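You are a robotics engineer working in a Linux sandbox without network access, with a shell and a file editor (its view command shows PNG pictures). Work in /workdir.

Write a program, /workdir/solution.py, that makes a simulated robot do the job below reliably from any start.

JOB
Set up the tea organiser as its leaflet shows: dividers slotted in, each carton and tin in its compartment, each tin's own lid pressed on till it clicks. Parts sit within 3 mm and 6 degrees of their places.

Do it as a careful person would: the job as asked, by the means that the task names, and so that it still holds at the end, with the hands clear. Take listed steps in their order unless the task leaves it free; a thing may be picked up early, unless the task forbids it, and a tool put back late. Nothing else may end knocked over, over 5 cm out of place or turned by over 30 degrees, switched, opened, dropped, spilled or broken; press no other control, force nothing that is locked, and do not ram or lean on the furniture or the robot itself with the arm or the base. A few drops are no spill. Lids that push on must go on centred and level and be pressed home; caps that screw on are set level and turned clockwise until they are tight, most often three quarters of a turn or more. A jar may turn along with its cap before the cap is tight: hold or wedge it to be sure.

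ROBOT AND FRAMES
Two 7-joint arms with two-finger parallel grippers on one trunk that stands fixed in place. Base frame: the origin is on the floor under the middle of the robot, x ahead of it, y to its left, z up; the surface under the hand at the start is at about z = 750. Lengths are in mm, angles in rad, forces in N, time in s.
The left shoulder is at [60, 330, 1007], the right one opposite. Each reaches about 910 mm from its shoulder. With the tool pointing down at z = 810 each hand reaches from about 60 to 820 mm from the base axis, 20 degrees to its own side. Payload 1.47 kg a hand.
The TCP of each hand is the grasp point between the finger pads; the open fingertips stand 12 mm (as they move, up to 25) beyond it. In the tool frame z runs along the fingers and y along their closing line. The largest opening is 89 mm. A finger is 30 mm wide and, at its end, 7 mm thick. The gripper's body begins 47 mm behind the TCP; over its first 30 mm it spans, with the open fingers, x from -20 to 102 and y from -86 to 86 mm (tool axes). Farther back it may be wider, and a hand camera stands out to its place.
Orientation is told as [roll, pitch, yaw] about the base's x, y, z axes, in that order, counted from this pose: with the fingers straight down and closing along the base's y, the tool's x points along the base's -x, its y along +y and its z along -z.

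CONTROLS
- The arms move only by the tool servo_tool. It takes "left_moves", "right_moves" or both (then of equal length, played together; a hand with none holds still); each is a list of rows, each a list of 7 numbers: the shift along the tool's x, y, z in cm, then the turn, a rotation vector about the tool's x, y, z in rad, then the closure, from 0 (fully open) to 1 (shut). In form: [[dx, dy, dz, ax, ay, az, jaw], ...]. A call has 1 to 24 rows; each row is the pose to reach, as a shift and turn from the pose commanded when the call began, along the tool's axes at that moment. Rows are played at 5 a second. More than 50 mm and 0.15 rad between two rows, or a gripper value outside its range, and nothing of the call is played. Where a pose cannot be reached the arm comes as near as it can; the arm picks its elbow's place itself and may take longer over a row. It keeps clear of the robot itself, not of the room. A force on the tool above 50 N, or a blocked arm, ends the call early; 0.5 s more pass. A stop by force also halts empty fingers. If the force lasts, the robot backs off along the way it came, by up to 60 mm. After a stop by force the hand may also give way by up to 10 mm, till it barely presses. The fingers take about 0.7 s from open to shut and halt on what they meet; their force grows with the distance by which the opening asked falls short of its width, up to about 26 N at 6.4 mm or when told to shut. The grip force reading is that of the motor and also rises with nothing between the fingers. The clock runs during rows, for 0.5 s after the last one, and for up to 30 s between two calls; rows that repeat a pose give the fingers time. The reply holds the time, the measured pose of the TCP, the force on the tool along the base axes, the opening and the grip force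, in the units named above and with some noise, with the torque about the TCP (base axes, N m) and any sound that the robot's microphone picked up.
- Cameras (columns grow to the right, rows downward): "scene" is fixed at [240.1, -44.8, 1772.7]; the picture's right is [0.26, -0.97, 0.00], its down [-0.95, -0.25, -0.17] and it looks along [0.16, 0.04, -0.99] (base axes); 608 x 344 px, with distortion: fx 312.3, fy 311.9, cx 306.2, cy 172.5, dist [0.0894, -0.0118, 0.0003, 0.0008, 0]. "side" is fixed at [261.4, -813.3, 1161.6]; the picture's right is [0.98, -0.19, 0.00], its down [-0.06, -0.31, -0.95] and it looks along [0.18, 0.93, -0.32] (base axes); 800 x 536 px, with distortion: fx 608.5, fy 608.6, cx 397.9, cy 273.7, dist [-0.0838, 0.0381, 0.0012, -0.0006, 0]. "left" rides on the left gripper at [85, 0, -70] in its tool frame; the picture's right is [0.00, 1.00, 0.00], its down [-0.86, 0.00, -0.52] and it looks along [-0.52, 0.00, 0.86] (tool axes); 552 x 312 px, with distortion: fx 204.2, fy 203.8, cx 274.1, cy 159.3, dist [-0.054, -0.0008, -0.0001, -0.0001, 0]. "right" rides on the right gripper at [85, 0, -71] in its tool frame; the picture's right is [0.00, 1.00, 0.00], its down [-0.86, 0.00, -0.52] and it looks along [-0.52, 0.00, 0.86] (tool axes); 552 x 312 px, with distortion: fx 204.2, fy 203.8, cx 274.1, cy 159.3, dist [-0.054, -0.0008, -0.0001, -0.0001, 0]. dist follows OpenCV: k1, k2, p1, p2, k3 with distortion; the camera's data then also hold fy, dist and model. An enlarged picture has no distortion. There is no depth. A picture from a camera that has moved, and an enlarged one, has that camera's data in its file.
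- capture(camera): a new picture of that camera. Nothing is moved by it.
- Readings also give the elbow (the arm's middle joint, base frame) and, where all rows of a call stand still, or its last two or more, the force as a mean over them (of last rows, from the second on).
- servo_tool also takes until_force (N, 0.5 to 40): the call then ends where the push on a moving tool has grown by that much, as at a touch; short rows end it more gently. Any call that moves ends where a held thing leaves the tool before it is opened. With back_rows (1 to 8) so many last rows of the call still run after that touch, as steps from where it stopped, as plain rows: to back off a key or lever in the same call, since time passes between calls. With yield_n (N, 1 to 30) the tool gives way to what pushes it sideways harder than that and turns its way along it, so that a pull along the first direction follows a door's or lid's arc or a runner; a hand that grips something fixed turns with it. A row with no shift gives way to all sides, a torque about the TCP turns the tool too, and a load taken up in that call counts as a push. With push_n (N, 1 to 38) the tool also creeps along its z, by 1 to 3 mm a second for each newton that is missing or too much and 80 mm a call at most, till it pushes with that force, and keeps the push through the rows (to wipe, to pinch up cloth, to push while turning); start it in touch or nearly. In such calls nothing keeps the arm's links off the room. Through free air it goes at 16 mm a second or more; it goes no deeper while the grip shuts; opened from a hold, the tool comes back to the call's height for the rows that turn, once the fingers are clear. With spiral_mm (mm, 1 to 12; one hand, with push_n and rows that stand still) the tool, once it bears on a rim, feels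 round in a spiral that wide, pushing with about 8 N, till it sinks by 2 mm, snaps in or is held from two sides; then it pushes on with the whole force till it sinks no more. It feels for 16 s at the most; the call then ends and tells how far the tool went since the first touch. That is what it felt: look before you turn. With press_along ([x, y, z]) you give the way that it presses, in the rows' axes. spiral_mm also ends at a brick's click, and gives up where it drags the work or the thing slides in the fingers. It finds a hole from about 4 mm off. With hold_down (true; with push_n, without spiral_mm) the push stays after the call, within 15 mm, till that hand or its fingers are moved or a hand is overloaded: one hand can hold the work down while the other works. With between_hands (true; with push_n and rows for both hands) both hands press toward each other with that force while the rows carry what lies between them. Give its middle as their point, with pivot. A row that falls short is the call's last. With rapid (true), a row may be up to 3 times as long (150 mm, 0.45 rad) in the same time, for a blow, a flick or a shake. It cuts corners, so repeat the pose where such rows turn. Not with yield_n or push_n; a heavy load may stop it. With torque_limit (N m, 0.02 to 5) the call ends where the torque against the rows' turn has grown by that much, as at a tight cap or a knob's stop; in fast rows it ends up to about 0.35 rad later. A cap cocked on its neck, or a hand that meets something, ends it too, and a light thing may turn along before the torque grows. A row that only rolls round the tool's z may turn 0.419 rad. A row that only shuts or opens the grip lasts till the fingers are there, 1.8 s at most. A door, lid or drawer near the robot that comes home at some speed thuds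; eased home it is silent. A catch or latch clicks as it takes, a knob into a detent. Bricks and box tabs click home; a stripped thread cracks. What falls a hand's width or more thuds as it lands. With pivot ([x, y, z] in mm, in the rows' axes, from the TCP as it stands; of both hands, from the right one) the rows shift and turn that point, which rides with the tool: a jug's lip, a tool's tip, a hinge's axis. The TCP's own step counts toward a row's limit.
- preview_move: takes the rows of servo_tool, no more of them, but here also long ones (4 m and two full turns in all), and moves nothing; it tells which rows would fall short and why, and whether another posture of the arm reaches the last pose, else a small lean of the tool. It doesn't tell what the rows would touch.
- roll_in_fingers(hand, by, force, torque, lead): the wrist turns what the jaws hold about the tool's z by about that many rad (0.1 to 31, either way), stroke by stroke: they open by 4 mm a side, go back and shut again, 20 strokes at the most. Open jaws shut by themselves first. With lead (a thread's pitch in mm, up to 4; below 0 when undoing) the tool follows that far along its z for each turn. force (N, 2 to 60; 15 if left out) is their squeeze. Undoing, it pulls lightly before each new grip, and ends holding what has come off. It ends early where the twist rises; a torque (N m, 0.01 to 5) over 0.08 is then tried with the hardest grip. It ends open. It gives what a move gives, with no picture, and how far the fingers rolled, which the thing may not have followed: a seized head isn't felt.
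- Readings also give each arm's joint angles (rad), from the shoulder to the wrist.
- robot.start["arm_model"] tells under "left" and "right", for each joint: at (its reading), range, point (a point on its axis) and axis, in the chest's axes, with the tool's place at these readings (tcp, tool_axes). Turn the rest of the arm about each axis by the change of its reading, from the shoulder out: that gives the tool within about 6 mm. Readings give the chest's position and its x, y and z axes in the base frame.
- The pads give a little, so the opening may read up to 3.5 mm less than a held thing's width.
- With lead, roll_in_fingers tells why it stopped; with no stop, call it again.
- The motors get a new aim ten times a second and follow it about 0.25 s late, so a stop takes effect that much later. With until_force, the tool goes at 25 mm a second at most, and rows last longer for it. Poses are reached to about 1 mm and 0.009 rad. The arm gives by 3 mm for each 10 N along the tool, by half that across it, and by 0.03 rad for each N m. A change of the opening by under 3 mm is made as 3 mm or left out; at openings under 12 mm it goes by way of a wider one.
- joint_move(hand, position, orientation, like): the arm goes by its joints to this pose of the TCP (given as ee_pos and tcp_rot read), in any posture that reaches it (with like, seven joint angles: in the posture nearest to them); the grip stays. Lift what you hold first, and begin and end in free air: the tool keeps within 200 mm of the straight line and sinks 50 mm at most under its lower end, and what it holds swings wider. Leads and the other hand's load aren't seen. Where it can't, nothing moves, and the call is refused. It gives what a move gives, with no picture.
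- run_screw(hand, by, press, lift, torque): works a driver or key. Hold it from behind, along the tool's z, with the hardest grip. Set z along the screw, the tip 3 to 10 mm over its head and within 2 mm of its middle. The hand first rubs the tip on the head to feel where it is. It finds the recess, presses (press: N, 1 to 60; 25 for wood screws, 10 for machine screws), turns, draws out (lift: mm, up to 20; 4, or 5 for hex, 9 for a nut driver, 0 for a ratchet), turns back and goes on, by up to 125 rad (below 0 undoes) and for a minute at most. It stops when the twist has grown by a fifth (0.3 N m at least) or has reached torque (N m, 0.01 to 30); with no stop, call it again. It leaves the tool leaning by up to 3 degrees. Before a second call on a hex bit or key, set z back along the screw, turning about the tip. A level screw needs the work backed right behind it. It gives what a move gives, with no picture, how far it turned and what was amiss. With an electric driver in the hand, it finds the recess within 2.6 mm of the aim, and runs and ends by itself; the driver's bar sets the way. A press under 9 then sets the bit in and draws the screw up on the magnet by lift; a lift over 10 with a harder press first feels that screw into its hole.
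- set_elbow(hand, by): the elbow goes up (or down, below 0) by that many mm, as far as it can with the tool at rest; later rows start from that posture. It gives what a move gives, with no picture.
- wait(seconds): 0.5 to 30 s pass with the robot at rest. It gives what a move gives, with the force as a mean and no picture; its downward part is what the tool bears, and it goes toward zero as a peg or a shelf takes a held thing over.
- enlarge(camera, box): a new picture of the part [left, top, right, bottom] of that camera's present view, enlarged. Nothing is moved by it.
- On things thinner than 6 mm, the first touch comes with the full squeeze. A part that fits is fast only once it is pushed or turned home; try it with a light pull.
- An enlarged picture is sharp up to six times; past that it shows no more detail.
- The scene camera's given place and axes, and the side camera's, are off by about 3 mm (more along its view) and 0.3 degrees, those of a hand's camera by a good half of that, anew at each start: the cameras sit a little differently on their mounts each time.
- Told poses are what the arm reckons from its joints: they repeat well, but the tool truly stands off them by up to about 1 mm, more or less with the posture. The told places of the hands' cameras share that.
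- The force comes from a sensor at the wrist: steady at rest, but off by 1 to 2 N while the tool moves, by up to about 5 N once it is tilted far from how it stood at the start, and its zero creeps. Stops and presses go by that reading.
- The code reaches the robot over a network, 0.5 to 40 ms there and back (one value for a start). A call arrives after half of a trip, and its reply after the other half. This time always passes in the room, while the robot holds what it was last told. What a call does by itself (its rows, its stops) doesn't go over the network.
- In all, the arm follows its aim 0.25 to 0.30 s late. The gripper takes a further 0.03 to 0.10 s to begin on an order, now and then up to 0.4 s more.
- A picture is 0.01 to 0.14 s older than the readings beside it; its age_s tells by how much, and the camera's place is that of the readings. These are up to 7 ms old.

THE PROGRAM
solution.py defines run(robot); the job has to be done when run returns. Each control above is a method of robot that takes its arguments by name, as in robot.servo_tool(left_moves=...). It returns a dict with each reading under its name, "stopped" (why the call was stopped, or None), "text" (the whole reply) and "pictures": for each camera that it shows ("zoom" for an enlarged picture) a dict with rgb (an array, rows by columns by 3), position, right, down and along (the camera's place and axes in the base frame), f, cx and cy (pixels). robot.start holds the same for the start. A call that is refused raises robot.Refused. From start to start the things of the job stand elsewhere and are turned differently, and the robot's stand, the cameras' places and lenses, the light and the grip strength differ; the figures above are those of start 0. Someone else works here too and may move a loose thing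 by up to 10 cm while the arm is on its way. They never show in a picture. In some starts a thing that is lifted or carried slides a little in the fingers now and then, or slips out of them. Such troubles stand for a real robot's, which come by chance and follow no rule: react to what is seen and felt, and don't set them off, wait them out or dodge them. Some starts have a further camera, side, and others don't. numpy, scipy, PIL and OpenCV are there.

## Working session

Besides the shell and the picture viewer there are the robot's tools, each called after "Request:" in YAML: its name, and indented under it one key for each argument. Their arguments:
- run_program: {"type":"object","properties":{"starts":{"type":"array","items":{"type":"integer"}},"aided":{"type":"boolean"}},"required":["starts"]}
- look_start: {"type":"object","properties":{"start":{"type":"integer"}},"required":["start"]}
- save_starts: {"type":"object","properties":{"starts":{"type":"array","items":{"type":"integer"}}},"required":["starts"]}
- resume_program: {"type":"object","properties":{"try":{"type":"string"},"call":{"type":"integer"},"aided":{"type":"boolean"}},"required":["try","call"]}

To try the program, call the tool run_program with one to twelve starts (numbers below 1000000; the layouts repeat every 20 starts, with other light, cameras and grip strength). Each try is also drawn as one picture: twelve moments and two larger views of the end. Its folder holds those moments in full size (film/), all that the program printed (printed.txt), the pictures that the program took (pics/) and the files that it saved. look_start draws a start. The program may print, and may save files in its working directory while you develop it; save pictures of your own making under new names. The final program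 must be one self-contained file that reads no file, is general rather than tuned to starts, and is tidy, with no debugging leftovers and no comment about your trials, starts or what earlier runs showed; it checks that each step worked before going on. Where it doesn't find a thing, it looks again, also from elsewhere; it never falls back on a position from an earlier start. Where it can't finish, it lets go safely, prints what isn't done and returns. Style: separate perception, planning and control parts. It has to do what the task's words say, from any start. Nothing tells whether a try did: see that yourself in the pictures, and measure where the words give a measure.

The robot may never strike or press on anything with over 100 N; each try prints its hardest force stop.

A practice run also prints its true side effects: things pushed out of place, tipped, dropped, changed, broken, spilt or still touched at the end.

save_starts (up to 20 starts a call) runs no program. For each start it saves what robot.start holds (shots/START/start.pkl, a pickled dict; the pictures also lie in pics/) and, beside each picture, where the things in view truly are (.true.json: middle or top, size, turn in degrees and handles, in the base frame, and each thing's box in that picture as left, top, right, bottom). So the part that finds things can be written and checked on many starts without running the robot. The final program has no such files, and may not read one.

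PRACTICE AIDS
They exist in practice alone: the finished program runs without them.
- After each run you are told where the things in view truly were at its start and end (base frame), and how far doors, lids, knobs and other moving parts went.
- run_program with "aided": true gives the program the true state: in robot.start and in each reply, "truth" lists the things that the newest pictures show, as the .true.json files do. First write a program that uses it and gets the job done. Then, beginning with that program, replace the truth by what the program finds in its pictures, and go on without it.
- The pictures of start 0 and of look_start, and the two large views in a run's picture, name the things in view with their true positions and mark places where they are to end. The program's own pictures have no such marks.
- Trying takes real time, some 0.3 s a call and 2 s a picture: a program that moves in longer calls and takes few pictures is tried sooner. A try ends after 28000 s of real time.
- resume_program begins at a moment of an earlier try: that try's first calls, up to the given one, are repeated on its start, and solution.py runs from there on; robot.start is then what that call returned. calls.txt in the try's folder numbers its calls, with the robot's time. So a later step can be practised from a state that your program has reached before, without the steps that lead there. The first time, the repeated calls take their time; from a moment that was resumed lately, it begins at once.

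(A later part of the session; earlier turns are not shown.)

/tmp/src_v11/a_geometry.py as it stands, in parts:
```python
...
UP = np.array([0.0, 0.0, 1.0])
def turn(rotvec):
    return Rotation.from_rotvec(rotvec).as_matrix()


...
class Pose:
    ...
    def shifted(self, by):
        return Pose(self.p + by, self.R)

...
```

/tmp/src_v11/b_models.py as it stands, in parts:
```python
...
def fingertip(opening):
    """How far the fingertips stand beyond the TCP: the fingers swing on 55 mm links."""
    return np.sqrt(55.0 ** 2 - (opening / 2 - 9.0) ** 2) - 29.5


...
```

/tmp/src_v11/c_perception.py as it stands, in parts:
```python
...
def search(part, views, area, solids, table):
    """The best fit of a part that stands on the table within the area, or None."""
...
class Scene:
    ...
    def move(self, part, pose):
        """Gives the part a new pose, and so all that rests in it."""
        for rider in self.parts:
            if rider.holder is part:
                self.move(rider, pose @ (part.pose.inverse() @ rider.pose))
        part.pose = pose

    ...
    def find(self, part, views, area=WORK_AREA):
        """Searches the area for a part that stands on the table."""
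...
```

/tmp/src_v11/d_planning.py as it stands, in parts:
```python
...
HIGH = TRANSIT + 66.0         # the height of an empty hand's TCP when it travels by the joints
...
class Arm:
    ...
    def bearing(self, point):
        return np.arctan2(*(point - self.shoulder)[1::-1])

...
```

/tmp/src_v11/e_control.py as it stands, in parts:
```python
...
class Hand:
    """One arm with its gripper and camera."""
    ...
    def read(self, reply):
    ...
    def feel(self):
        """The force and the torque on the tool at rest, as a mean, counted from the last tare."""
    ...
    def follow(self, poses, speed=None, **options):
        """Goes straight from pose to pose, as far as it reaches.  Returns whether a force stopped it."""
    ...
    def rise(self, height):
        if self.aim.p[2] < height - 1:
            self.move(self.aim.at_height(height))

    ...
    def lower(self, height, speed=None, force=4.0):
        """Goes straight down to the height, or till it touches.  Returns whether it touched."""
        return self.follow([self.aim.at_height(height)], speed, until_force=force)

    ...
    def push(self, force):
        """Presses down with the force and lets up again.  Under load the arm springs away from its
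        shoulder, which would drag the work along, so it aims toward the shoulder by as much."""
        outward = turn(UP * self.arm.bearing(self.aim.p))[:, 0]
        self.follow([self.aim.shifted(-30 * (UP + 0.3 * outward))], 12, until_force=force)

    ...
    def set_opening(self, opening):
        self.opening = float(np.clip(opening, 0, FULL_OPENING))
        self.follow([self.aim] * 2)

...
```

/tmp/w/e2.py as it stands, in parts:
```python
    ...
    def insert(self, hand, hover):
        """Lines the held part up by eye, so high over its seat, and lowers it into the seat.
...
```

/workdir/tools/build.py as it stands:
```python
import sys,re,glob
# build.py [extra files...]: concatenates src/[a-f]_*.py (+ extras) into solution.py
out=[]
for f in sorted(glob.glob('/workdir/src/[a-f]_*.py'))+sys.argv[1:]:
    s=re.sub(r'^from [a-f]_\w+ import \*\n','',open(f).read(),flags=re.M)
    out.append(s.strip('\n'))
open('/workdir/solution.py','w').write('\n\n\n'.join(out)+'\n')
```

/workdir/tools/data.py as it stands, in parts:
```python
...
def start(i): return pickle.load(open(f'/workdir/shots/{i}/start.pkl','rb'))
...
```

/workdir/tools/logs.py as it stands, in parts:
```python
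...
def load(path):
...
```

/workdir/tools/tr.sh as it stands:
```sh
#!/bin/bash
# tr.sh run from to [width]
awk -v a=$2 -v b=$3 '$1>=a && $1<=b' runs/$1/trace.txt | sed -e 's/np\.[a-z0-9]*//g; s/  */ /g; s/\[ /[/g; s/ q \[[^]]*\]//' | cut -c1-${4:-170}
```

Request:
run_program:
  starts: [81,82,83,84,85,86]
  aided: true

```text
start 81: the program ran to its end; ended at 688 s after 449 calls; force stops 0; side effects: none; picture: runs/046_start81/film.png
truly, at the start (base frame, mm): tea organiser middle [541.0, -6.0, 771.0], turned -91.0 degrees; long divider middle [421.0, -1.0, 772.0], turned -95.0 degrees; short divider middle [351.0, 5.0, 772.0], turned -95.0 degrees; short divider middle [386.0, 2.0, 772.0], turned -95.0 degrees; red tea tin middle [464.0, -177.0, 783.0], turned -50.0 degrees; green tea tin middle [375.0, -176.0, 783.0], turned 131.0 degrees; blue tea tin middle [566.0, -198.0, 783.0], turned -113.0 degrees; sugar carton middle [521.0, 168.0, 794.0], turned 111.0 degrees; stirrer carton middle [714.0, 187.0, 806.0], turned 94.0 degrees; sweetener carton middle [427.0, 224.0, 784.0], turned -127.0 degrees; red tin lid middle [694.0, -50.0, 755.0], turned -104.0 degrees; green tin lid middle [666.0, -162.0, 755.0], turned -109.0 degrees; blue tin lid middle [685.0, 45.0, 755.0], turned -8.0 degrees; large paper cup middle [393.0, 340.0, 796.0], turned -43.0 degrees; divider stand middle [386.0, 2.0, 757.0], turned -95.0 degrees; medium paper cup middle [553.0, 315.0, 789.0], turned -70.0 degrees
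truly, at the end (base frame, mm): tea organiser middle [541.0, -6.0, 771.0], turned -91.0 degrees; long divider middle [541.0, -6.0, 774.0], turned -91.0 degrees; short divider middle [541.0, -38.0, 774.0], turned 179.0 degrees; short divider middle [541.0, 27.0, 774.0], turned 179.0 degrees; red tea tin middle [509.0, 61.0, 789.0], turned -92.0 degrees; green tea tin middle [508.0, -5.0, 789.0], turned -91.0 degrees; blue tea tin middle [507.0, -71.0, 789.0], turned -89.0 degrees; sugar carton middle [575.0, 58.0, 800.0], turned 89.0 degrees; stirrer carton middle [573.0, -8.0, 812.0], turned 0.0 degrees; sweetener carton middle [573.0, -71.0, 790.0], turned 179.0 degrees; red tin lid middle [509.0, 61.0, 819.0], turned -52.0 degrees; green tin lid middle [508.0, -5.0, 819.0], turned -87.0 degrees; blue tin lid middle [507.0, -71.0, 821.0], turned -129.0 degrees; small paper cup middle [388.0, 460.0, 780.0], turned -43.0 degrees; large paper cup middle [393.0, 340.0, 796.0], turned -43.0 degrees; large paper cup middle [393.0, 595.0, 783.0], turned 46.0 degrees
OFF blue tin lid [ 0.6 -0.4  2. ] 2.9819503740512025e-15
GRADE n 12 worst 2.1 mm 2 deg

calls 448 setbacks 0 real 450

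start 82: the program ran to its end; ended at 718 s after 462 calls; force stops 0; side effects: none; picture: runs/046_start82/film.png
truly, at the start (base frame, mm): tea organiser middle [526.0, 31.0, 771.0], turned -96.0 degrees; long divider middle [410.0, 5.0, 772.0], turned -92.0 degrees; short divider middle [340.0, 7.0, 772.0], turned -92.0 degrees; short divider middle [375.0, 6.0, 772.0], turned -92.0 degrees; red tea tin middle [480.0, -159.0, 783.0], turned 94.0 degrees; green tea tin middle [369.0, -147.0, 783.0], turned -56.0 degrees; blue tea tin middle [638.0, -185.0, 783.0], turned -25.0 degrees; sugar carton middle [702.0, 190.0, 794.0], turned -129.0 degrees; stirrer carton middle [622.0, 204.0, 806.0], turned 85.0 degrees; sweetener carton middle [390.0, 187.0, 784.0], turned 144.0 degrees; red tin lid middle [694.0, -41.0, 755.0], turned -60.0 degrees; green tin lid middle [410.0, -247.0, 755.0], turned -6.0 degrees; blue tin lid middle [679.0, 80.0, 755.0], turned -143.0 degrees; large paper cup middle [393.0, 340.0, 796.0], turned -43.0 degrees; medium paper cup middle [553.0, 315.0, 789.0], turned -70.0 degrees; medium paper cup middle [513.0, 410.0, 789.0], turned -43.0 degrees
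truly, at the end (base frame, mm): tea organiser middle [527.0, 32.0, 771.0], turned -96.0 degrees; long divider middle [528.0, 32.0, 774.0], turned -97.0 degrees; short divider middle [524.0, -1.0, 774.0], turned -6.0 degrees; short divider middle [531.0, 64.0, 774.0], turned -6.0 degrees; red tea tin middle [503.0, 100.0, 789.0], turned -94.0 degrees; green tea tin middle [494.0, 34.0, 789.0], turned -94.0 degrees; blue tea tin middle [487.0, -29.0, 789.0], turned -93.0 degrees; sugar carton middle [566.0, 92.0, 800.0], turned 174.0 degrees; stirrer carton middle [560.0, 26.0, 812.0], turned 84.0 degrees; sweetener carton middle [552.0, -37.0, 790.0], turned 174.0 degrees; red tin lid middle [503.0, 100.0, 821.0], turned -6.0 degrees; green tin lid middle [494.0, 34.0, 819.0], turned 13.0 degrees; blue tin lid middle [487.0, -29.0, 819.0], turned -166.0 degrees; small paper cup middle [388.0, 460.0, 780.0], turned -43.0 degrees; large paper cup middle [393.0, 340.0, 796.0], turned -43.0 degrees; large paper cup middle [393.0, 595.0, 783.0], turned 46.0 degrees
OFF stirrer carton [2.5 0.9 0. ] 0.0
OFF red tin lid [-0.1  1.5  2. ] 2.8102913122353564e-15
GRADE n 12 worst 2.7 mm 3 deg
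357 t538 green lid it slipped out of the fingers
calls 461 setbacks 1 real 466

start 83: the program ran to its end; ended at 693 s after 445 calls; force stops 0; side effects: none; picture: runs/046_start83/film.png
truly, at the start (base frame, mm): tea organiser middle [451.0, 6.0, 771.0], turned -89.0 degrees; long divider middle [333.0, 0.0, 772.0], turned -86.0 degrees; short divider middle [263.0, -5.0, 772.0], turned -86.0 degrees; short divider middle [298.0, -3.0, 772.0], turned -86.0 degrees; red tea tin middle [360.0, -234.0, 783.0], turned -143.0 degrees; green tea tin middle [262.0, -174.0, 783.0], turned -96.0 degrees; blue tea tin middle [456.0, -212.0, 783.0], turned 134.0 degrees; sugar carton middle [459.0, 225.0, 794.0], turned -96.0 degrees; stirrer carton middle [586.0, 187.0, 806.0], turned -79.0 degrees; sweetener carton middle [310.0, 191.0, 784.0], turned 6.0 degrees; red tin lid middle [546.0, -263.0, 755.0], turned 92.0 degrees; green tin lid middle [607.0, -115.0, 755.0], turned -42.0 degrees; blue tin lid middle [599.0, 101.0, 755.0], turned 156.0 degrees; medium paper cup middle [453.0, 315.0, 789.0], turned -70.0 degrees; large paper cup middle [293.0, 340.0, 796.0], turned -43.0 degrees; small paper cup middle [560.0, 290.0, 780.0], turned 98.0 degrees
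truly, at the end (base frame, mm): tea organiser middle [451.0, 6.0, 771.0], turned -89.0 degrees; long divider middle [451.0, 6.0, 774.0], turned -89.0 degrees; short divider middle [452.0, -26.0, 774.0], turned -180.0 degrees; short divider middle [451.0, 38.0, 774.0], turned 0.0 degrees; red tea tin middle [418.0, 70.0, 789.0], turned -90.0 degrees; green tea tin middle [418.0, 5.0, 789.0], turned -90.0 degrees; blue tea tin middle [420.0, -59.0, 789.0], turned -89.0 degrees; sugar carton middle [484.0, 72.0, 800.0], turned -89.0 degrees; stirrer carton middle [484.0, 6.0, 812.0], turned -89.0 degrees; sweetener carton middle [483.0, -59.0, 790.0], turned 0.0 degrees; red tin lid middle [418.0, 70.0, 819.0], turned 131.0 degrees; green tin lid middle [418.0, 5.0, 819.0], turned -20.0 degrees; blue tin lid middle [420.0, -59.0, 819.0], turned 135.0 degrees; medium paper cup middle [413.0, 410.0, 789.0], turned -43.0 degrees; small paper cup middle [288.0, 460.0, 780.0], turned -43.0 degrees; large paper cup middle [293.0, 340.0, 796.0], turned -43.0 degrees
GRADE n 12 worst 1.7 mm 1 deg

calls 444 setbacks 0 real 433

start 84: the program ran to its end; ended at 741 s after 453 calls; force stops 0; side effects: none; picture: runs/046_start84/film.png
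truly, at the start (base frame, mm): tea organiser middle [503.0, -50.0, 771.0], turned -90.0 degrees; long divider middle [367.0, -78.0, 772.0], turned -97.0 degrees; short divider middle [298.0, -69.0, 772.0], turned -97.0 degrees; short divider middle [332.0, -74.0, 772.0], turned -97.0 degrees; red tea tin middle [443.0, -235.0, 783.0], turned -85.0 degrees; green tea tin middle [367.0, -257.0, 783.0], turned 167.0 degrees; blue tea tin middle [558.0, -206.0, 783.0], turned -10.0 degrees; sugar carton middle [334.0, 86.0, 794.0], turned -142.0 degrees; stirrer carton middle [529.0, 141.0, 806.0], turned 87.0 degrees; sweetener carton middle [325.0, 179.0, 784.0], turned -127.0 degrees; red tin lid middle [609.0, 122.0, 755.0], turned 167.0 degrees; green tin lid middle [597.0, -296.0, 755.0], turned -38.0 degrees; blue tin lid middle [431.0, 149.0, 755.0], turned -167.0 degrees; large paper cup middle [343.0, 290.0, 796.0], turned -43.0 degrees; medium paper cup middle [463.0, 360.0, 789.0], turned -43.0 degrees; medium paper cup middle [503.0, 265.0, 789.0], turned -70.0 degrees
truly, at the end (base frame, mm): tea organiser middle [504.0, -50.0, 771.0], turned -90.0 degrees; long divider middle [504.0, -50.0, 774.0], turned -90.0 degrees; short divider middle [504.0, -83.0, 774.0], turned -180.0 degrees; short divider middle [504.0, -17.0, 774.0], turned -180.0 degrees; red tea tin middle [472.0, 15.0, 789.0], turned -89.0 degrees; green tea tin middle [471.0, -49.0, 789.0], turned -90.0 degrees; blue tea tin middle [470.0, -114.0, 789.0], turned -91.0 degrees; sugar carton middle [537.0, 14.0, 800.0], turned -90.0 degrees; stirrer carton middle [537.0, -51.0, 812.0], turned 90.0 degrees; sweetener carton middle [537.0, -115.0, 790.0], turned -179.0 degrees; red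 tin lid middle [472.0, 15.0, 819.0], turned 152.0 degrees; green tin lid middle [471.0, -49.0, 819.0], turned -9.0 degrees; blue tin lid middle [470.0, -114.0, 819.0], turned 170.0 degrees; small paper cup middle [338.0, 410.0, 780.0], turned -43.0 degrees; large paper cup middle [343.0, 545.0, 783.0], turned 47.0 degrees; large paper cup middle [343.0, 290.0, 796.0], turned -43.0 degrees
GRADE n 12 worst 1.8 mm 1 deg
375 t602 red lid it slipped out of the fingers
calls 452 setbacks 1 real 465

start 85: the program ran to its end; ended at 668 s after 451 calls; force stops 0; side effects: none; picture: runs/046_start85/film.png
truly, at the start (base frame, mm): tea organiser middle [438.0, 8.0, 771.0], turned -83.0 degrees; long divider middle [320.0, -71.0, 772.0], turned -90.0 degrees; short divider middle [250.0, -72.0, 772.0], turned -90.0 degrees; short divider middle [285.0, -71.0, 772.0], turned -90.0 degrees; red tea tin middle [393.0, -162.0, 783.0], turned -34.0 degrees; green tea tin middle [261.0, -205.0, 783.0], turned -130.0 degrees; blue tea tin middle [494.0, -212.0, 783.0], turned -25.0 degrees; sugar carton middle [512.0, 201.0, 794.0], turned -80.0 degrees; stirrer carton middle [587.0, 105.0, 806.0], turned 39.0 degrees; sweetener carton middle [329.0, 211.0, 784.0], turned 38.0 degrees; red tin lid middle [611.0, -88.0, 755.0], turned -65.0 degrees; green tin lid middle [604.0, -210.0, 755.0], turned -14.0 degrees; blue tin lid middle [587.0, 6.0, 755.0], turned 2.0 degrees; divider stand middle [285.0, -71.0, 757.0], turned -90.0 degrees; large paper cup middle [293.0, 340.0, 796.0], turned -43.0 degrees; medium paper cup middle [453.0, 315.0, 789.0], turned -70.0 degrees
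truly, at the end (base frame, mm): tea organiser middle [438.0, 9.0, 771.0], turned -83.0 degrees; long divider middle [438.0, 9.0, 774.0], turned -83.0 degrees; short divider middle [441.0, -23.0, 774.0], turned -173.0 degrees; short divider middle [434.0, 41.0, 774.0], turned -173.0 degrees; red tea tin middle [398.0, 70.0, 789.0], turned -83.0 degrees; green tea tin middle [406.0, 4.0, 789.0], turned -85.0 degrees; blue tea tin middle [412.0, -60.0, 789.0], turned -84.0 degrees; sugar carton middle [462.0, 77.0, 800.0], turned -83.0 degrees; stirrer carton middle [471.0, 11.0, 812.0], turned 7.0 degrees; sweetener carton middle [477.0, -52.0, 790.0], turned 7.0 degrees; red tin lid middle [398.0, 70.0, 819.0], turned -37.0 degrees; green tin lid middle [406.0, 4.0, 819.0], turned 15.0 degrees; blue tin lid middle [412.0, -60.0, 819.0], turned -14.0 degrees; medium paper cup middle [413.0, 410.0, 789.0], turned -43.0 degrees; small paper cup middle [288.0, 460.0, 780.0], turned -43.0 degrees; large paper cup middle [293.0, 340.0, 796.0], turned -43.0 degrees
GRADE n 12 worst 2.1 mm 2 deg

calls 450 setbacks 0 real 432

start 86: the program ran to its end; ended at 495 s after 240 calls; force stops 0; side effects: none; picture: runs/046_start86/film.png
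truly, at the start (base frame, mm): tea organiser middle [518.0, -39.0, 771.0], turned -90.0 degrees; long divider middle [368.0, -3.0, 772.0], turned -76.0 degrees; short divider middle [301.0, -20.0, 772.0], turned -76.0 degrees; short divider middle [335.0, -12.0, 772.0], turned -76.0 degrees; red tea tin middle [406.0, -203.0, 783.0], turned -61.0 degrees; green tea tin middle [302.0, -221.0, 783.0], turned -90.0 degrees; blue tea tin middle [524.0, -234.0, 783.0], turned -178.0 degrees; sugar carton middle [451.0, 147.0, 794.0], turned -56.0 degrees; stirrer carton middle [650.0, -81.0, 806.0], turned 123.0 degrees; sweetener carton middle [362.0, 151.0, 784.0], turned 171.0 degrees; red tin lid middle [654.0, 41.0, 755.0], turned 97.0 degrees; green tin lid middle [607.0, -230.0, 755.0], turned 83.0 degrees; blue tin lid middle [559.0, 122.0, 755.0], turned -155.0 degrees; large paper cup middle [343.0, 290.0, 796.0], turned -43.0 degrees; medium paper cup middle [503.0, 265.0, 789.0], turned -70.0 degrees; medium paper cup middle [463.0, 360.0, 789.0], turned -43.0 degrees
truly, at the end (base frame, mm): tea organiser middle [518.0, -39.0, 771.0], turned -90.0 degrees; long divider middle [518.0, -39.0, 774.0], turned -90.0 degrees; short divider middle [423.0, -30.0, 752.0], turned -90.0 degrees; short divider middle [518.0, -7.0, 774.0], turned 0.0 degrees; red tea tin middle [406.0, -203.0, 783.0], turned -61.0 degrees; green tea tin middle [302.0, -221.0, 783.0], turned -90.0 degrees; blue tea tin middle [524.0, -234.0, 783.0], turned -178.0 degrees; sugar carton middle [451.0, 147.0, 794.0], turned -56.0 degrees; stirrer carton middle [650.0, -81.0, 806.0], turned 123.0 degrees; sweetener carton middle [362.0, 151.0, 784.0], turned 171.0 degrees; red tin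 lid middle [654.0, 41.0, 755.0], turned 97.0 degrees; green tin lid middle [607.0, -230.0, 755.0], turned 83.0 degrees; blue tin lid middle [559.0, 122.0, 755.0], turned -155.0 degrees; small paper cup middle [338.0, 410.0, 780.0], turned -43.0 degrees; large paper cup middle [343.0, 545.0, 783.0], turned 47.0 degrees; large paper cup middle [343.0, 290.0, 796.0], turned -43.0 degrees
Stopped (right short divider: the fingers cannot get at it). Not done: right short divider, sweetener carton, sugar carton, stirrer carton, green tin, red tin, blue tin, green lid, red lid, blue lid.
OFF short divider [-23.5 -95.  -22. ] 90.0
OFF red tea tin [229.  -79.5  -6. ] 29.0
OFF green tea tin [ 182.  -183.5   -6. ] 0.0
OFF blue tea tin [130.   38.5  -6. ] 88.0
OFF sugar carton [-121.   -99.5   -6. ] 34.0
OFF stirrer carton [42.  99.5 -6. ] 33.0
OFF sweetener carton [-255.  -188.5   -6. ] 9.0
OFF red tin lid [-15.  168.5 -64. ] 7.19972446512439e-15
OFF green tin lid [191.  121.5 -64. ] 6.566198030686797e-15
OFF blue tin lid [-226.    73.5  -64. ] 4.2037513547522735e-15
GRADE n 12 worst 317.2 mm 90 deg
159 t258 right short divider it slipped out of the fingers
168 t0 right short divider the fingers cannot get at it
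175 t0 right short divider the fingers cannot get at it
182 t0 right short divider the fingers cannot get at it
189 t0 right short divider the fingers cannot get at it
calls 239 setbacks 12 real 415
```

```bash
cd /workdir && grep -n "press_lid\|snap" runs/046_start81/trace.txt | cut -c1-60; tools/tr.sh 046_start81 420 441 230; python3 - <<'EOF'
import pickle
for r in ('046_start81','046_start82'):
    T=pickle.load(open(f'/workdir/runs/{r}/texts.pkl','rb'))
    for k,t in T.items():
        if 'snap' in t:
            i=t.find('snap');print(r,k,repr(t[max(0,i-80):i+80]))
EOF
```

```text
608:378 t575    s r 14 {'until_force': 26} [509.3, -4.6, 849
610:378 t575 press_lid right green lidNone -> None
657:407 t622    s r 14 {'until_force': 26} [508.4, 60.9, 849
659:407 t622 press_lid right red lidNone -> None
705:436 t672    s l 14 {'until_force': 26} [506.9, -70.0, 85
707:436 t672 press_lid left blue lidNone -> None
420 t643 s l 2 [692.2, 45.1, 776.8] [-0.002, 0.124, 2.882] w 54.3 F [0.3, -0.1, 0.7] [0.03, 0.06, 0.01] 
420 t643 take left blue lidNone -> None
421 t648 s l 24 [575.4, -29.7, 914.3] [0.003, 0.119, 1.574] w 54.3 F [-0.1, 0.0, 0.4] [0.02, -0.02, 0.01] 
422 t652 s l 10 [503.3, -73.6, 912.3] [-0.001, 0.119, 0.768] w 54.3 F [0.2, 0.0, 0.6] [0.03, 0.03, 0.01] 
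423 t0 locate_held -> fit(507.4 -69.7 885.7|-121.1 t0.2) s0.91 n117
423 t0 LOAD blue lid change [-0.6 0.3 0. 0. 0. -0. ] err [0.4 0.3 0.2] tilt 0 0.2
424 t0 sight blue tin(507.5 -69.8 756.0|-91.0 t0.0) -> True
424 t0 bring_over left -> None
425 t0 sight blue tin(507.5 -69.7 756.0|-91.0 t0.0) -> True
425 t0 misfit [-0.43 0. 2.61 1.2 3. -1.67]
426 t653 s l 3 [503.2, -74.0, 910.3] [-0.002, 0.12, 0.768] w 54.3 F [-0.2, 0.0, 0.3] [0.02, -0.03, 0.01] 
427 t0 sight blue tin(507.4 -70.2 756.0|-91.0 t0.0) -> True
427 t0 misfit [-0.14 -0.11 0.63 0.2 2. -1.67]
428 t659 s l 24 {'until_force': 4.0} [503.5, -73.8, 863.1] [-0.002, 0.12, 0.768] w 54.3 F [0.4, 0.1, 0.5] [0.01, 0.05, 0.02] 
429 t660 s l 6 {'until_force': 4.0} [503.5, -74.2, 851.7] [-0.002, 0.119, 0.768] w 54.3 F [0.3, -0.2, 0.3] [0.04, 0.04, 0.01] 
430 t663 s l 8 {'until_force': 3.0} [503.8, -74.3, 843.3] [-0.002, 0.119, 0.768] w 54.3 F [0.0, -0.1, 0.8] [0.04, -0.02, 0.02] 
430 t663 put left -> 1.64
431 t664 s l 2 [503.7, -74.2, 843.2] [-0.002, 0.119, 0.768] w 59.3 F [-0.2, 0.2, 0.7] [-0.01, -0.04, 0.03] 
431 t664 move_to_seat left blue lid(507.4 -70.2 815.0|-121.0 t0.0) -> None
432 t665 s l 2 [503.3, -73.9, 863.0] [-0.002, 0.119, 0.768] w 59.5 F [-0.1, -0.3, 0.8] [0.07, -0.02, 0.01] 
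433 t666 s l 2 [503.2, -74.0, 863.0] [-0.002, 0.119, 0.768] w 0.0 F [-0.2, -0.1, 0.6] [0.04, -0.03, 0.01] 
434 t667 s l 2 [507.9, -70.2, 862.8] [-0.002, 0.003, 0.768] w 0.0 F [0.1, -0.1, 0.6] [0.02, 0.01, 0.01] 
435 t669 s l 6 {'until_force': 3.0} [507.5, -69.8, 852.7] [-0.002, 0.003, 0.768] w 0.0 F [0.1, -0.3, 0.4] [0.05, 0.02, 0.02] 
435 t669 point_at left blue lid(507.4 -70.2 815.0|-121.0 t0.0) -> 850.76
436 t672 s l 14 {'until_force': 26} [506.9, -70.0, 850.1] [-0.01, -0.002, 0.77] w 0.0 F [-0.4, 1.0, 2.9] [0.02, 0.0, 0.0] stopped in row 12 (left hand): the force on the tool changed by as much as was asked; the commanded pose now
436 t672 heard_click -> True
436 t672 press_lid left blue lidNone -> None
437 t673 s l 4 [507.0, -70.1, 948.3] [-0.002, 0.0, 0.768] w 0.0 F [-0.1, -0.1, 0.4] [0.03, -0.02, 0.0] 
438 t675 s l 2 [506.9, -70.1, 948.1] [-0.002, 0.0, 0.768] w 88.9 F [0.1, -0.3, 0.2] [0.05, 0.01, 0.0] 
439 t0 sight organiser(541.9 -5.3 750.0|-90.8 t0.0) -> True
440 t0 sight blue tin(508.0 -70.5 756.0|-90.8 t0.0) -> True
440 t0 check left blue tin(508.0 -70.5 756.0|-90.8 t0.0) -> None
440 t0 CHECK blue tin closed tin seen [0.7 -0.5] true [0.6 -0.4] doubt False
440 t0 bring_home blue lidNone -> None
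441 t676 s l 2 [506.9, -70.1, 948.1] [-0.002, 0.0, 0.768] w 88.9 F [0.4, -0.1, 0.4] [0.03, 0.05, 0.0] 
046_start81 378 ']\nchest axes: [[1.0, 0.0, 0.0001], [0.0, 1.0, 0.0], [-0.0001, 0.0, 1.0]]\nheard: snap\nstopped in row 12 (right hand): the force on the tool changed by as much as'
046_start81 407 ']\nchest axes: [[1.0, 0.0, 0.0001], [0.0, 1.0, 0.0], [-0.0001, 0.0, 1.0]]\nheard: snap\nstopped in row 13 (right hand): the force on the tool changed by as much as'
046_start81 436 ']\nchest axes: [[1.0, 0.0, 0.0001], [0.0, 1.0, 0.0], [-0.0001, 0.0, 1.0]]\nheard: snap\nstopped in row 12 (left hand): the force on the tool changed by as much as '
046_start82 390 ']\nchest axes: [[1.0, 0.0, 0.0001], [0.0, 1.0, 0.0], [-0.0001, 0.0, 1.0]]\nheard: snap\nstopped in row 12 (right hand): the force on the tool changed by as much as'
046_start82 420 ' 1006.9]\nchest axes: [[1.0, 0.0, 0.0], [0.0, 1.0, 0.0], [0.0, 0.0, 1.0]]\nheard: snap\nstopped in row 13 (right hand): the force on the tool changed by as much as'
046_start82 449 ']\nchest axes: [[1.0, 0.0, 0.0001], [0.0, 1.0, 0.0], [-0.0001, 0.0, 1.0]]\nheard: snap\nstopped in row 13 (left hand): the force on the tool changed by as much as '
```

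```bash
cd /workdir && tools/tr.sh 046_start82 411 420 150 | grep -v sight; python3 - <<'EOF'
import pickle,re,glob,numpy as np,sys
sys.path.insert(0,'tools')
rows=[]
for f in sorted(glob.glob('/workdir/runs/0[34]*_*/trace.txt')):
    L=open(f).read().split('\n');top=None
    for i,l in enumerate(L):
        m=re.search(r'point_at (\w+) (\w+) lid.*-> ([\d.]+)',l)
        if m:
            n=L[i+1];p=re.search(r"until_force': 26\} \[(.*?)\] \[.*?\] w [\d.]+ F \[(.*?)\]",n)
            if not p: continue
            row=re.search(r'row (\d+)',n)
            b=re.search(r"\} \[(.*?)\] \[.*?\] w [\d.]+ F \[(.*?)\]",L[i-1])
            rows.append((f.split('/')[-2],m[2],round(float(p[1].split(',')[2])-float(m[3]),1),float(p[2].split(',')[2]),row and int(row[1]),'snap' in n, 'stopped' in L[i-1]))
print(len(rows))
a=np.array([r[2:4] for r in rows]);print(np.percentile(a,[0,5,25,50,75,95,100],axis=0))
for r in rows:
    if r[0][:3]=='046' or r[2]>-0.9 or not r[5]: print(r)
EOF
```

```text
411 t0 misfit [-0.16 0.43 -0.11 2.12 -2. -1.09]
412 t639 s r 24 {'until_force': 4.0} [498.3, 103.9, 862.1] [0.002, 0.119, -0.766] w 54.9 F [-0.2, -0.1, -0.4] [0.02, -0.02, 0.01] 
413 t640 s r 6 {'until_force': 4.0} [498.4, 103.5, 849.7] [0.002, 0.12, -0.766] w 54.9 F [-0.3, -0.2, -0.3] [0.01, -0.03, 0.01] 
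414 t642 s r 8 {'until_force': 3.0} [498.2, 103.6, 841.7] [0.002, 0.118, -0.766] w 54.9 F [-0.1, -0.2, -0.3] [0.02, -0.02, 0.01] 
414 t642 put right -> 1.41
415 t644 s r 2 [498.3, 103.6, 841.7] [0.002, 0.118, -0.766] w 59.5 F [-0.1, -0.2, -0.2] [0.03, -0.01, 0.0] 
415 t644 move_to_seat right red lid(502.5 99.9 815.0|53.6 t0.0) -> None
416 t645 s r 2 [498.9, 103.5, 862.9] [0.003, 0.118, -0.766] w 59.5 F [-0.2, 0.0, -0.1] [-0.01, -0.02, 0.01] 
417 t646 s r 2 [498.7, 103.3, 863.0] [0.002, 0.118, -0.766] w 0.0 F [-0.2, 0.0, -0.2] [0.0, -0.03, 0.01] 
418 t647 s r 2 [502.3, 99.6, 862.5] [-0.002, -0.002, -0.768] w 0.0 F [-0.4, -0.3, -0.2] [0.04, -0.05, 0.01] 
419 t649 s r 6 {'until_force': 3.0} [502.9, 99.8, 852.2] [-0.002, -0.002, -0.768] w 0.0 F [-0.1, -0.3, -0.2] [0.03, -0.01, 0.02] 
419 t649 point_at right red lid(502.5 99.9 815.0|53.6 t0.0) -> 850.76
420 t652 s r 14 {'until_force': 26} [501.9, 99.9, 850.1] [0.01, 0.0, -0.768] w 0.0 F [-0.6, -1.1, 1.8] [0.01, -0.03, 0.01] stopped in row 13 (right ha
420 t652 heard_click -> True
420 t652 press_lid right red lidNone -> None
130
[[-2.9    1.2  ]
 [-2.3    1.5  ]
 [-2.1    2.1  ]
 [-1.9    2.4  ]
 [-1.7    2.9  ]
 [-0.845  3.655]
 [-0.7    4.3  ]]
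('038_start50', 'blue', -0.7, 2.5, 11, True, False)
('039_start61', 'green', -0.8, 2.1, 12, True, False)
('039_start61', 'red', -0.7, 1.6, 13, True, False)
('040_start61', 'green', -0.8, 2.3, 12, True, False)
('040_start61', 'red', -0.8, 2.2, 13, True, False)
('046_start81', 'green', -1.7, 2.0, 12, True, False)
('046_start81', 'red', -1.7, 2.3, 13, True, False)
('046_start81', 'blue', -0.7, 2.9, 12, True, False)
('046_start82', 'green', -2.4, 2.5, 12, True, False)
('046_start82', 'red', -0.7, 1.8, 13, True, False)
('046_start82', 'blue', -2.2, 3.3, 13, True, False)
('046_start83', 'green', -2.1, 2.0, 10, True, False)
('046_start83', 'red', -2.2, 2.9, 11, True, False)
('046_start83', 'blue', -1.8, 1.9, 11, True, False)
('046_start84', 'green', -2.2, 3.0, 10, True, False)
('046_start84', 'red', -1.9, 3.1, 11, True, False)
('046_start84', 'blue', -1.8, 2.5, 13, True, False)
('046_start85', 'green', -2.1, 3.9, 10, True, False)
('046_start85', 'red', -2.1, 3.0, 11, True, False)
('046_start85', 'blue', -2.0, 2.5, 12, True, False)
```

```bash
cd /workdir && cat tools/logs.py; cat tools/x_press.py | head -50; python3 - <<'EOF'
import pickle
T=pickle.load(open('/workdir/runs/046_start81/texts.pkl','rb'))
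t=T[436];print(t[t.find('heard'):])
EOF
```

```text
import sys,pickle,numpy as np,cv2
sys.path.insert(0,'/workdir/src')
from c_perception import *
np.set_printoptions(precision=3,suppress=True,linewidth=200)
def load(path):
    L,T=pickle.load(open(path,'rb'));V=[]
    for d in L:
        v=View.__new__(View);v.__dict__.update(d);v._cache={}
        v.told=Pose(*d['told']);v.camera=Pose(*d['camera']) if 'camera' in d else v.told;v.rgb=d['rgb'].astype(np.float32)
        v.blockers=[Solid(*b) for b in d['blockers']]
        if 'tool' in d:v.tool=Pose(*d['tool'])
        V.append(v)
    return V,T
def tpose(t): return Pose.level(*t['centre'][:2],t['foot_top_z'][0],np.radians(t['yaw']))
def th(T,n): return [t for t in T if t['name']==n][0]
def img(v,sc=1):
    im=np.ascontiguousarray(v.rgb.astype(np.uint8)[...,::-1])
    return cv2.resize(im,None,fx=sc,fy=sc,interpolation=cv2.INTER_CUBIC) if sc!=1 else im
def dots(im,px,sc=1,col=(0,255,255),r=1):
    for p in px.reshape(-1,2):
        if np.all(np.abs(p)<1e4): cv2.circle(im,tuple(np.round(((p+0.5)*sc-0.5)*16).astype(int)),int(r*16),col,-1,cv2.LINE_AA,4)
def mont(ims,cols,out='/tmp/v/m.png'):
    H=max(i.shape[0] for i in ims);W=max(i.shape[1] for i in ims);rows=(len(ims)+cols-1)//cols
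    M=np.zeros((rows*H,cols*W,3),np.uint8)
    for k,i in enumerate(ims):
        r,c=divmod(k,cols);M[r*H:r*H+i.shape[0],c*W:c*W+i.shape[1]]=i
    cv2.imwrite(out,M)
np.set_printoptions(precision=2,suppress=True,linewidth=200)
import sys
def run(robot):
    h=Hand.__new__(Hand);h.robot,h.name=robot,'right';h.read(robot.start);h.aim=h.pose;h.opening=0;h.load=None;h.heard=''
    def show(t): print(t,h.pose.p,h.reply['right_tcp_rot'],h.force,h.moment,h.reply['stopped'] and h.reply['stopped'][:30],'SNAP' if 'snap' in h.reply['text'] else '',h.reply['clock'])
    show('start')
    p0=h.pose
    def rel():
        h.follow([h.aim.shifted(UP*25)]*2);h.aim=h.pose;show('up');h.move(p0.shifted(UP*8));h.lower(p0.p[2]-8,8,3);show('touch')
    d=np.array([0.73,0.69,0])*-0.3-UP
    for rep in range(4):
        h.follow([h.aim.shifted(d*25)],12,until_force=26);show('slant')
        print([(t['name'],t['centre']) for t in h.reply.get('truth',[]) if 'green' in t['name']])
        rel()
        r=robot.capture(camera='right');print([(t['name'],t['centre']) for t in r.get('truth',[]) if 'green' in t['name']])
    h.follow([h.aim.shifted(UP*40)]*2)
heard: snap
stopped in row 12 (left hand): the force on the tool changed by as much as was asked; the commanded pose now lies on the row's line, as far along as the tool got
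```

```bash
cd /workdir && for r in 038_start50 039_start61 040_start61; do echo $r; grep -E "OFF|GRADE" runs/$r/printed.txt | head -4; done; python3 - <<'EOF'
import sys;sys.path.insert(0,'tools')
from logs import *
for r,c in(('046_start81','blue'),('046_start82','red'),('038_start50','blue'),('040_start61','red'),('040_start61','green')):
    V,T=load(f'runs/{r}/log.pkl');out=[];last=None
    for v in V:
        for t in getattr(v,'truth',None) or []:
            if t['name']==c+' tin lid':
                k=(t['centre'][2],t['foot_top_z'],t['tilt'])
                if k!=last: out.append((v.call,*k));last=k;tt=t
    print(r,c,out[-4:])
print(tt)
EOF
```

```text
038_start50
GRADE n 12 worst 1.1 mm 1 deg
039_start61
OFF red tea tin [193.5 -99.9  -3. ] 180
OFF sugar carton [-2.6  2.9 -0. ] 1.0
OFF red tin lid [193.5 -99.9 -64. ] 180
OFF blue tin lid [-147.1  175.1  -64. ] 2.6292837595389014e-15
040_start61
GRADE n 12 worst 1.7 mm 1 deg
046_start81 blue [(5, 755.0, [750.0, 760.0], 0), (423, 891.0, [885.0, 896.0], 0), (427, 889.0, [883.0, 894.0], 0), (439, 821.0, [815.0, 826.0], 0)]
046_start82 red [(407, 893.0, [888.0, 898.0], 0), (409, 893.0, [888.0, 899.0], 0), (411, 888.0, [882.0, 893.0], 0), (423, 821.0, [815.0, 826.0], 0)]
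038_start50 blue [(393, 889.0, [883.0, 894.0], 0), (395, 888.0, [883.0, 894.0], 0), (397, 888.0, [882.0, 893.0], 0), (408, 819.0, [814.0, 825.0], 0)]
040_start61 red [(5, 755.0, [750.0, 760.0], 0), (398, 889.0, [884.0, 895.0], 0), (414, 819.0, [814.0, 825.0], 0)]
040_start61 green [(5, 755.0, [750.0, 760.0], 0), (348, 893.0, [888.0, 899.0], 0), (352, 888.0, [883.0, 893.0], 0), (366, 819.0, [814.0, 825.0], 0)]
{'name': 'green tin lid', 'centre': [506.0, -3.0, 819.0], 'size': [55.0, 55.0, 10.0], 'yaw': -87.0, 'tilt': 0, 'foot_top_z': [814.0, 825.0]}
```

```bash
cd /workdir && cat > tools/x_press2.py <<'EOF'
np.set_printoptions(precision=2,suppress=True,linewidth=200)
def run(robot):
    name='left' if robot.start['left_grip_width']<5 else 'right'
    robot.start.setdefault('pictures',{})
    if name not in robot.start['pictures']: robot.start['pictures'][name]=robot.capture(camera=name)['pictures'][name]
    h=Hand(robot,name);h.opening=0
    def show(t):
        T=robot.capture(camera=name)['truth']
        print(t,h.pose.p,h.wrench[:3],'SNAP' if h.clicked else '',[(t['name'][:5],t['centre'][2],t['foot_top_z']) for t in T if 'lid' in t['name']]);h.clicked=False
    show('start')
    for f in (26,26,33,40):
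        h.push(f);show('push %d'%f)
    h.rise(HIGH);show('up')
EOF
python3 tools/build.py tools/x_press2.py
```

```text
(no output)
```

Request:
resume_program:
  try: "046_start81"
  call: 436
  aided: true

```text
start 81: the program ran to its end; ended at 686 s after 12 calls; force stops 0; side effects: none; picture: runs/047_start81/film.png
truly, at the start (base frame, mm): tea organiser middle [541.0, -6.0, 771.0], turned -91.0 degrees; long divider middle [421.0, -1.0, 772.0], turned -95.0 degrees; short divider middle [351.0, 5.0, 772.0], turned -95.0 degrees; short divider middle [386.0, 2.0, 772.0], turned -95.0 degrees; red tea tin middle [464.0, -177.0, 783.0], turned -50.0 degrees; green tea tin middle [375.0, -176.0, 783.0], turned 131.0 degrees; blue tea tin middle [566.0, -198.0, 783.0], turned -113.0 degrees; sugar carton middle [521.0, 168.0, 794.0], turned 111.0 degrees; stirrer carton middle [714.0, 187.0, 806.0], turned 94.0 degrees; sweetener carton middle [427.0, 224.0, 784.0], turned -127.0 degrees; red tin lid middle [694.0, -50.0, 755.0], turned -104.0 degrees; green tin lid middle [666.0, -162.0, 755.0], turned -109.0 degrees; blue tin lid middle [685.0, 45.0, 755.0], turned -8.0 degrees; large paper cup middle [393.0, 340.0, 796.0], turned -43.0 degrees; divider stand middle [386.0, 2.0, 757.0], turned -95.0 degrees; medium paper cup middle [553.0, 315.0, 789.0], turned -70.0 degrees
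truly, at the end (base frame, mm): tea organiser middle [541.0, -6.0, 771.0], turned -91.0 degrees; long divider middle [541.0, -6.0, 774.0], turned -91.0 degrees; short divider middle [541.0, -38.0, 774.0], turned 179.0 degrees; short divider middle [542.0, 27.0, 774.0], turned 179.0 degrees; red tea tin middle [509.0, 60.0, 789.0], turned -92.0 degrees; green tea tin middle [508.0, -6.0, 789.0], turned -91.0 degrees; blue tea tin middle [505.0, -67.0, 789.0], turned -84.0 degrees; sugar carton middle [575.0, 58.0, 800.0], turned 89.0 degrees; stirrer carton middle [573.0, -8.0, 812.0], turned 0.0 degrees; sweetener carton middle [573.0, -72.0, 790.0], turned 179.0 degrees; red tin lid middle [509.0, 60.0, 819.0], turned -52.0 degrees; green tin lid middle [508.0, -6.0, 819.0], turned -87.0 degrees; blue tin lid middle [505.0, -67.0, 821.0], turned -124.0 degrees; divider stand middle [386.0, 2.0, 757.0], turned -95.0 degrees; pizza square middle [645.0, -356.0, 769.0], turned -86.0 degrees; tea organiser leaflet middle [886.0, 20.0, 883.0], turned -84.0 degrees
start [506.9 -69.9 850.2] [-0.4  1.   2.9] SNAP [('red t', 819.0, [814.0, 825.0]), ('green', 819.0, [814.0, 825.0]), ('blue ', 821.0, [815.0, 826.0])]
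push 26 [506.6 -69.9 850.1] [-0.5  1.2  3.7]  [('red t', 819.0, [814.0, 825.0]), ('green', 819.0, [814.0, 825.0]), ('blue ', 821.0, [815.0, 826.0])]
push 26 [506.8 -70.6 850.2] [-0.5  1.   3.4]  [('red t', 819.0, [814.0, 825.0]), ('green', 819.0, [814.0, 825.0]), ('blue ', 821.0, [815.0, 826.0])]
push 33 [506.6 -71.2 850.1] [-1.   1.4  5.3]  [('red t', 819.0, [814.0, 825.0]), ('green', 819.0, [814.0, 825.0]), ('blue ', 821.0, [815.0, 826.0])]
push 40 [506.9 -72.  849.3] [-3.9  3.7 41.4]  [('red t', 819.0, [814.0, 825.0]), ('green', 819.0, [814.0, 825.0]), ('blue ', 820.0, [815.0, 826.0])]
up [500.4 -65.3 947.7] [-0.1  0.   0.3]  [('red t', 819.0, [814.0, 825.0]), ('green', 819.0, [814.0, 825.0]), ('blue ', 821.0, [815.0, 826.0])]
```

```bash
cd /workdir && grep -E "OFF .* lid \[.* [12]\.[0-9]* *\]" runs/*/printed.txt | cut -c1-100 | head; cat > tools/x_press2.py <<'EOF'
np.set_printoptions(precision=2,suppress=True,linewidth=200)
def run(robot):
    name='left' if robot.start['left_grip_width']<5 else 'right'
    robot.start.setdefault('pictures',{})
    if name not in robot.start['pictures']: robot.start['pictures'][name]=robot.capture(camera=name)['pictures'][name]
    h=Hand(robot,name);h.opening=0
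    def show(t):
        T=robot.capture(camera=name)['truth']
        print(t,h.pose.p,h.width,h.wrench[:3],'SNAP' if h.clicked else '',[(t['name'],t['centre'][2],t['foot_top_z']) for t in T if 'blue' in t['name']]);h.clicked=False
    show('start');p=h.pose
    h.rise(p.p[2]+15);h.set_opening(62)
    h.lower(826-6+fingertip(55));h.set_opening(0);show('grip')
    h.move(h.aim.shifted(12*UP));show('lifted');print(h.feel())
    h.move(h.aim.shifted(-11.5*UP));h.set_opening(62);h.rise(HIGH);show('end')
EOF
python3 tools/build.py tools/x_press2.py
```

```text
runs/046_start81/printed.txt:OFF blue tin lid [ 0.6 -0.4  2. ] 2.9819503740512025e-15
runs/046_start82/printed.txt:OFF red tin lid [-0.1  1.5  2. ] 2.8102913122353564e-15
```

Request:
resume_program:
  try: "046_start81"
  call: 436
  aided: true

```text
start 81: the program ran to its end; ended at 685 s after 16 calls; force stops 0; side effects: none; picture: runs/048_start81/film.png
truly, at the start (base frame, mm): tea organiser middle [541.0, -6.0, 771.0], turned -91.0 degrees; long divider middle [421.0, -1.0, 772.0], turned -95.0 degrees; short divider middle [351.0, 5.0, 772.0], turned -95.0 degrees; short divider middle [386.0, 2.0, 772.0], turned -95.0 degrees; red tea tin middle [464.0, -177.0, 783.0], turned -50.0 degrees; green tea tin middle [375.0, -176.0, 783.0], turned 131.0 degrees; blue tea tin middle [566.0, -198.0, 783.0], turned -113.0 degrees; sugar carton middle [521.0, 168.0, 794.0], turned 111.0 degrees; stirrer carton middle [714.0, 187.0, 806.0], turned 94.0 degrees; sweetener carton middle [427.0, 224.0, 784.0], turned -127.0 degrees; red tin lid middle [694.0, -50.0, 755.0], turned -104.0 degrees; green tin lid middle [666.0, -162.0, 755.0], turned -109.0 degrees; blue tin lid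 middle [685.0, 45.0, 755.0], turned -8.0 degrees; large paper cup middle [393.0, 340.0, 796.0], turned -43.0 degrees; divider stand middle [386.0, 2.0, 757.0], turned -95.0 degrees; medium paper cup middle [553.0, 315.0, 789.0], turned -70.0 degrees
truly, at the end (base frame, mm): tea organiser middle [541.0, -6.0, 771.0], turned -91.0 degrees; long divider middle [541.0, -6.0, 774.0], turned -91.0 degrees; short divider middle [541.0, -38.0, 774.0], turned 179.0 degrees; short divider middle [541.0, 27.0, 774.0], turned 179.0 degrees; red tea tin middle [509.0, 61.0, 789.0], turned -92.0 degrees; green tea tin middle [508.0, -5.0, 789.0], turned -91.0 degrees; blue tea tin middle [505.0, -69.0, 789.0], turned -89.0 degrees; sugar carton middle [575.0, 58.0, 800.0], turned 89.0 degrees; stirrer carton middle [573.0, -8.0, 812.0], turned 0.0 degrees; sweetener carton middle [573.0, -71.0, 790.0], turned 179.0 degrees; red tin lid middle [509.0, 61.0, 819.0], turned -52.0 degrees; green tin lid middle [508.0, -5.0, 819.0], turned -87.0 degrees; blue tin lid middle [506.0, -69.0, 821.0], turned -129.0 degrees; divider stand middle [386.0, 2.0, 757.0], turned -95.0 degrees; pizza square middle [645.0, -356.0, 769.0], turned -86.0 degrees; tea organiser leaflet middle [886.0, 20.0, 883.0], turned -84.0 degrees
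start [506.9 -69.9 850.2] 0.0 [-0.4  1.   2.9] SNAP [('blue tea tin', 789.0, [756.0, 822.0]), ('blue tin lid', 821.0, [815.0, 826.0])]
grip [506.  -70.  841.8] 54.3 [-0.2 -0.2  0.4]  [('blue tea tin', 789.0, [756.0, 822.0]), ('blue tin lid', 821.0, [815.0, 826.0])]
lifted [505.9 -69.5 853.3] 54.3 [0.1 0.1 0.1]  [('blue tea tin', 801.0, [767.0, 834.0]), ('blue tin lid', 832.0, [827.0, 837.0])]
[ 0.5  -1.   -3.03 -0.01  0.01  0.01]
end [507.3 -70.3 949.2] 62.4 [0.2 0.  0.3]  [('blue tea tin', 789.0, [756.0, 822.0]), ('blue tin lid', 821.0, [815.0, 826.0])]
```

```bash
cd /workdir && cat > tools/x_press2.py <<'EOF'
np.set_printoptions(precision=2,suppress=True,linewidth=200)
def run(robot):
    name='left' if robot.start['left_grip_width']<5 else 'right'
    robot.start.setdefault('pictures',{})
    if name not in robot.start['pictures']: robot.start['pictures'][name]=robot.capture(camera=name)['pictures'][name]
    h=Hand(robot,name);h.opening=0
    def show(t):
        T=robot.capture(camera=name)['truth']
        print(t,h.pose.p,h.wrench[:3],'SNAP' if h.clicked else '',[(t['centre'],t['foot_top_z']) for t in T if 'blue tin lid' in t['name']]);h.clicked=False
    show('start')
    outward = turn(UP * h.arm.bearing(h.aim.p))[:, 0]
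    for k in range(9):
        h.follow([h.aim.shifted(-1.5*(UP+0.3*outward))]*3);show(k)
        if h.wrench[2]>28: break
    h.rise(HIGH);show('up')
EOF
python3 tools/build.py tools/x_press2.py
```

```text
(no output)
```

Request:
resume_program:
  try: "046_start81"
  call: 435
  aided: true

```text
start 81: the program ran to its end; ended at 681 s after 22 calls; force stops 0; side effects: none; picture: runs/049_start81/film.png
truly, at the start (base frame, mm): tea organiser middle [541.0, -6.0, 771.0], turned -91.0 degrees; long divider middle [421.0, -1.0, 772.0], turned -95.0 degrees; short divider middle [351.0, 5.0, 772.0], turned -95.0 degrees; short divider middle [386.0, 2.0, 772.0], turned -95.0 degrees; red tea tin middle [464.0, -177.0, 783.0], turned -50.0 degrees; green tea tin middle [375.0, -176.0, 783.0], turned 131.0 degrees; blue tea tin middle [566.0, -198.0, 783.0], turned -113.0 degrees; sugar carton middle [521.0, 168.0, 794.0], turned 111.0 degrees; stirrer carton middle [714.0, 187.0, 806.0], turned 94.0 degrees; sweetener carton middle [427.0, 224.0, 784.0], turned -127.0 degrees; red tin lid middle [694.0, -50.0, 755.0], turned -104.0 degrees; green tin lid middle [666.0, -162.0, 755.0], turned -109.0 degrees; blue tin lid middle [685.0, 45.0, 755.0], turned -8.0 degrees; large paper cup middle [393.0, 340.0, 796.0], turned -43.0 degrees; divider stand middle [386.0, 2.0, 757.0], turned -95.0 degrees; medium paper cup middle [553.0, 315.0, 789.0], turned -70.0 degrees
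truly, at the end (base frame, mm): tea organiser middle [541.0, -6.0, 771.0], turned -91.0 degrees; long divider middle [541.0, -6.0, 774.0], turned -91.0 degrees; short divider middle [541.0, -38.0, 774.0], turned 179.0 degrees; short divider middle [541.0, 27.0, 774.0], turned 179.0 degrees; red tea tin middle [509.0, 61.0, 789.0], turned -92.0 degrees; green tea tin middle [508.0, -5.0, 789.0], turned -91.0 degrees; blue tea tin middle [504.0, -68.0, 789.0], turned -90.0 degrees; sugar carton middle [575.0, 58.0, 800.0], turned 89.0 degrees; stirrer carton middle [573.0, -7.0, 812.0], turned -1.0 degrees; sweetener carton middle [573.0, -71.0, 790.0], turned 179.0 degrees; red tin lid middle [509.0, 61.0, 819.0], turned -52.0 degrees; green tin lid middle [508.0, -5.0, 819.0], turned -87.0 degrees; blue tin lid middle [504.0, -68.0, 821.0], turned -129.0 degrees; divider stand middle [386.0, 2.0, 757.0], turned -95.0 degrees; pizza square middle [645.0, -356.0, 769.0], turned -86.0 degrees; tea organiser leaflet middle [886.0, 20.0, 883.0], turned -84.0 degrees
start [507.5 -70.  852.6] [ 0.1 -0.3  0.4]  [([507.0, -70.0, 821.0], [815.0, 826.0])]
0 [507.4 -69.9 851.1] [0.  0.  0.7]  [([507.0, -70.0, 821.0], [815.0, 826.0])]
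1 [506.9 -69.4 850.1] [ 0.5 -1.   2.2]  [([507.0, -70.0, 821.0], [815.0, 826.0])]
2 [506.8 -69.3 850. ] [ 0.5 -0.7  3.8]  [([507.0, -70.0, 820.0], [815.0, 826.0])]
3 [506.8 -69.3 849.9] [ 0.1 -0.4  5.1]  [([507.0, -70.0, 820.0], [815.0, 826.0])]
4 [507.  -69.5 849.8] [-0.7  0.3  7.9]  [([507.0, -70.0, 820.0], [815.0, 826.0])]
5 [506.9 -69.4 849.7] [-0.2 -0.1  9. ]  [([507.0, -70.0, 820.0], [815.0, 826.0])]
6 [506.8 -69.3 849.6] [ 0.  -0.8 11.4]  [([507.0, -70.0, 820.0], [815.0, 826.0])]
7 [506.8 -69.4 849.6] [ 0.  -0.1 12.6]  [([507.0, -70.0, 820.0], [815.0, 826.0])]
8 [506.6 -69.6 849.4] [-0.2 -0.2 15.4]  [([507.0, -70.0, 820.0], [815.0, 825.0])]
up [503.8 -67.3 949. ] [0.1 0.1 0.2] SNAP [([504.0, -68.0, 821.0], [815.0, 826.0])]
```

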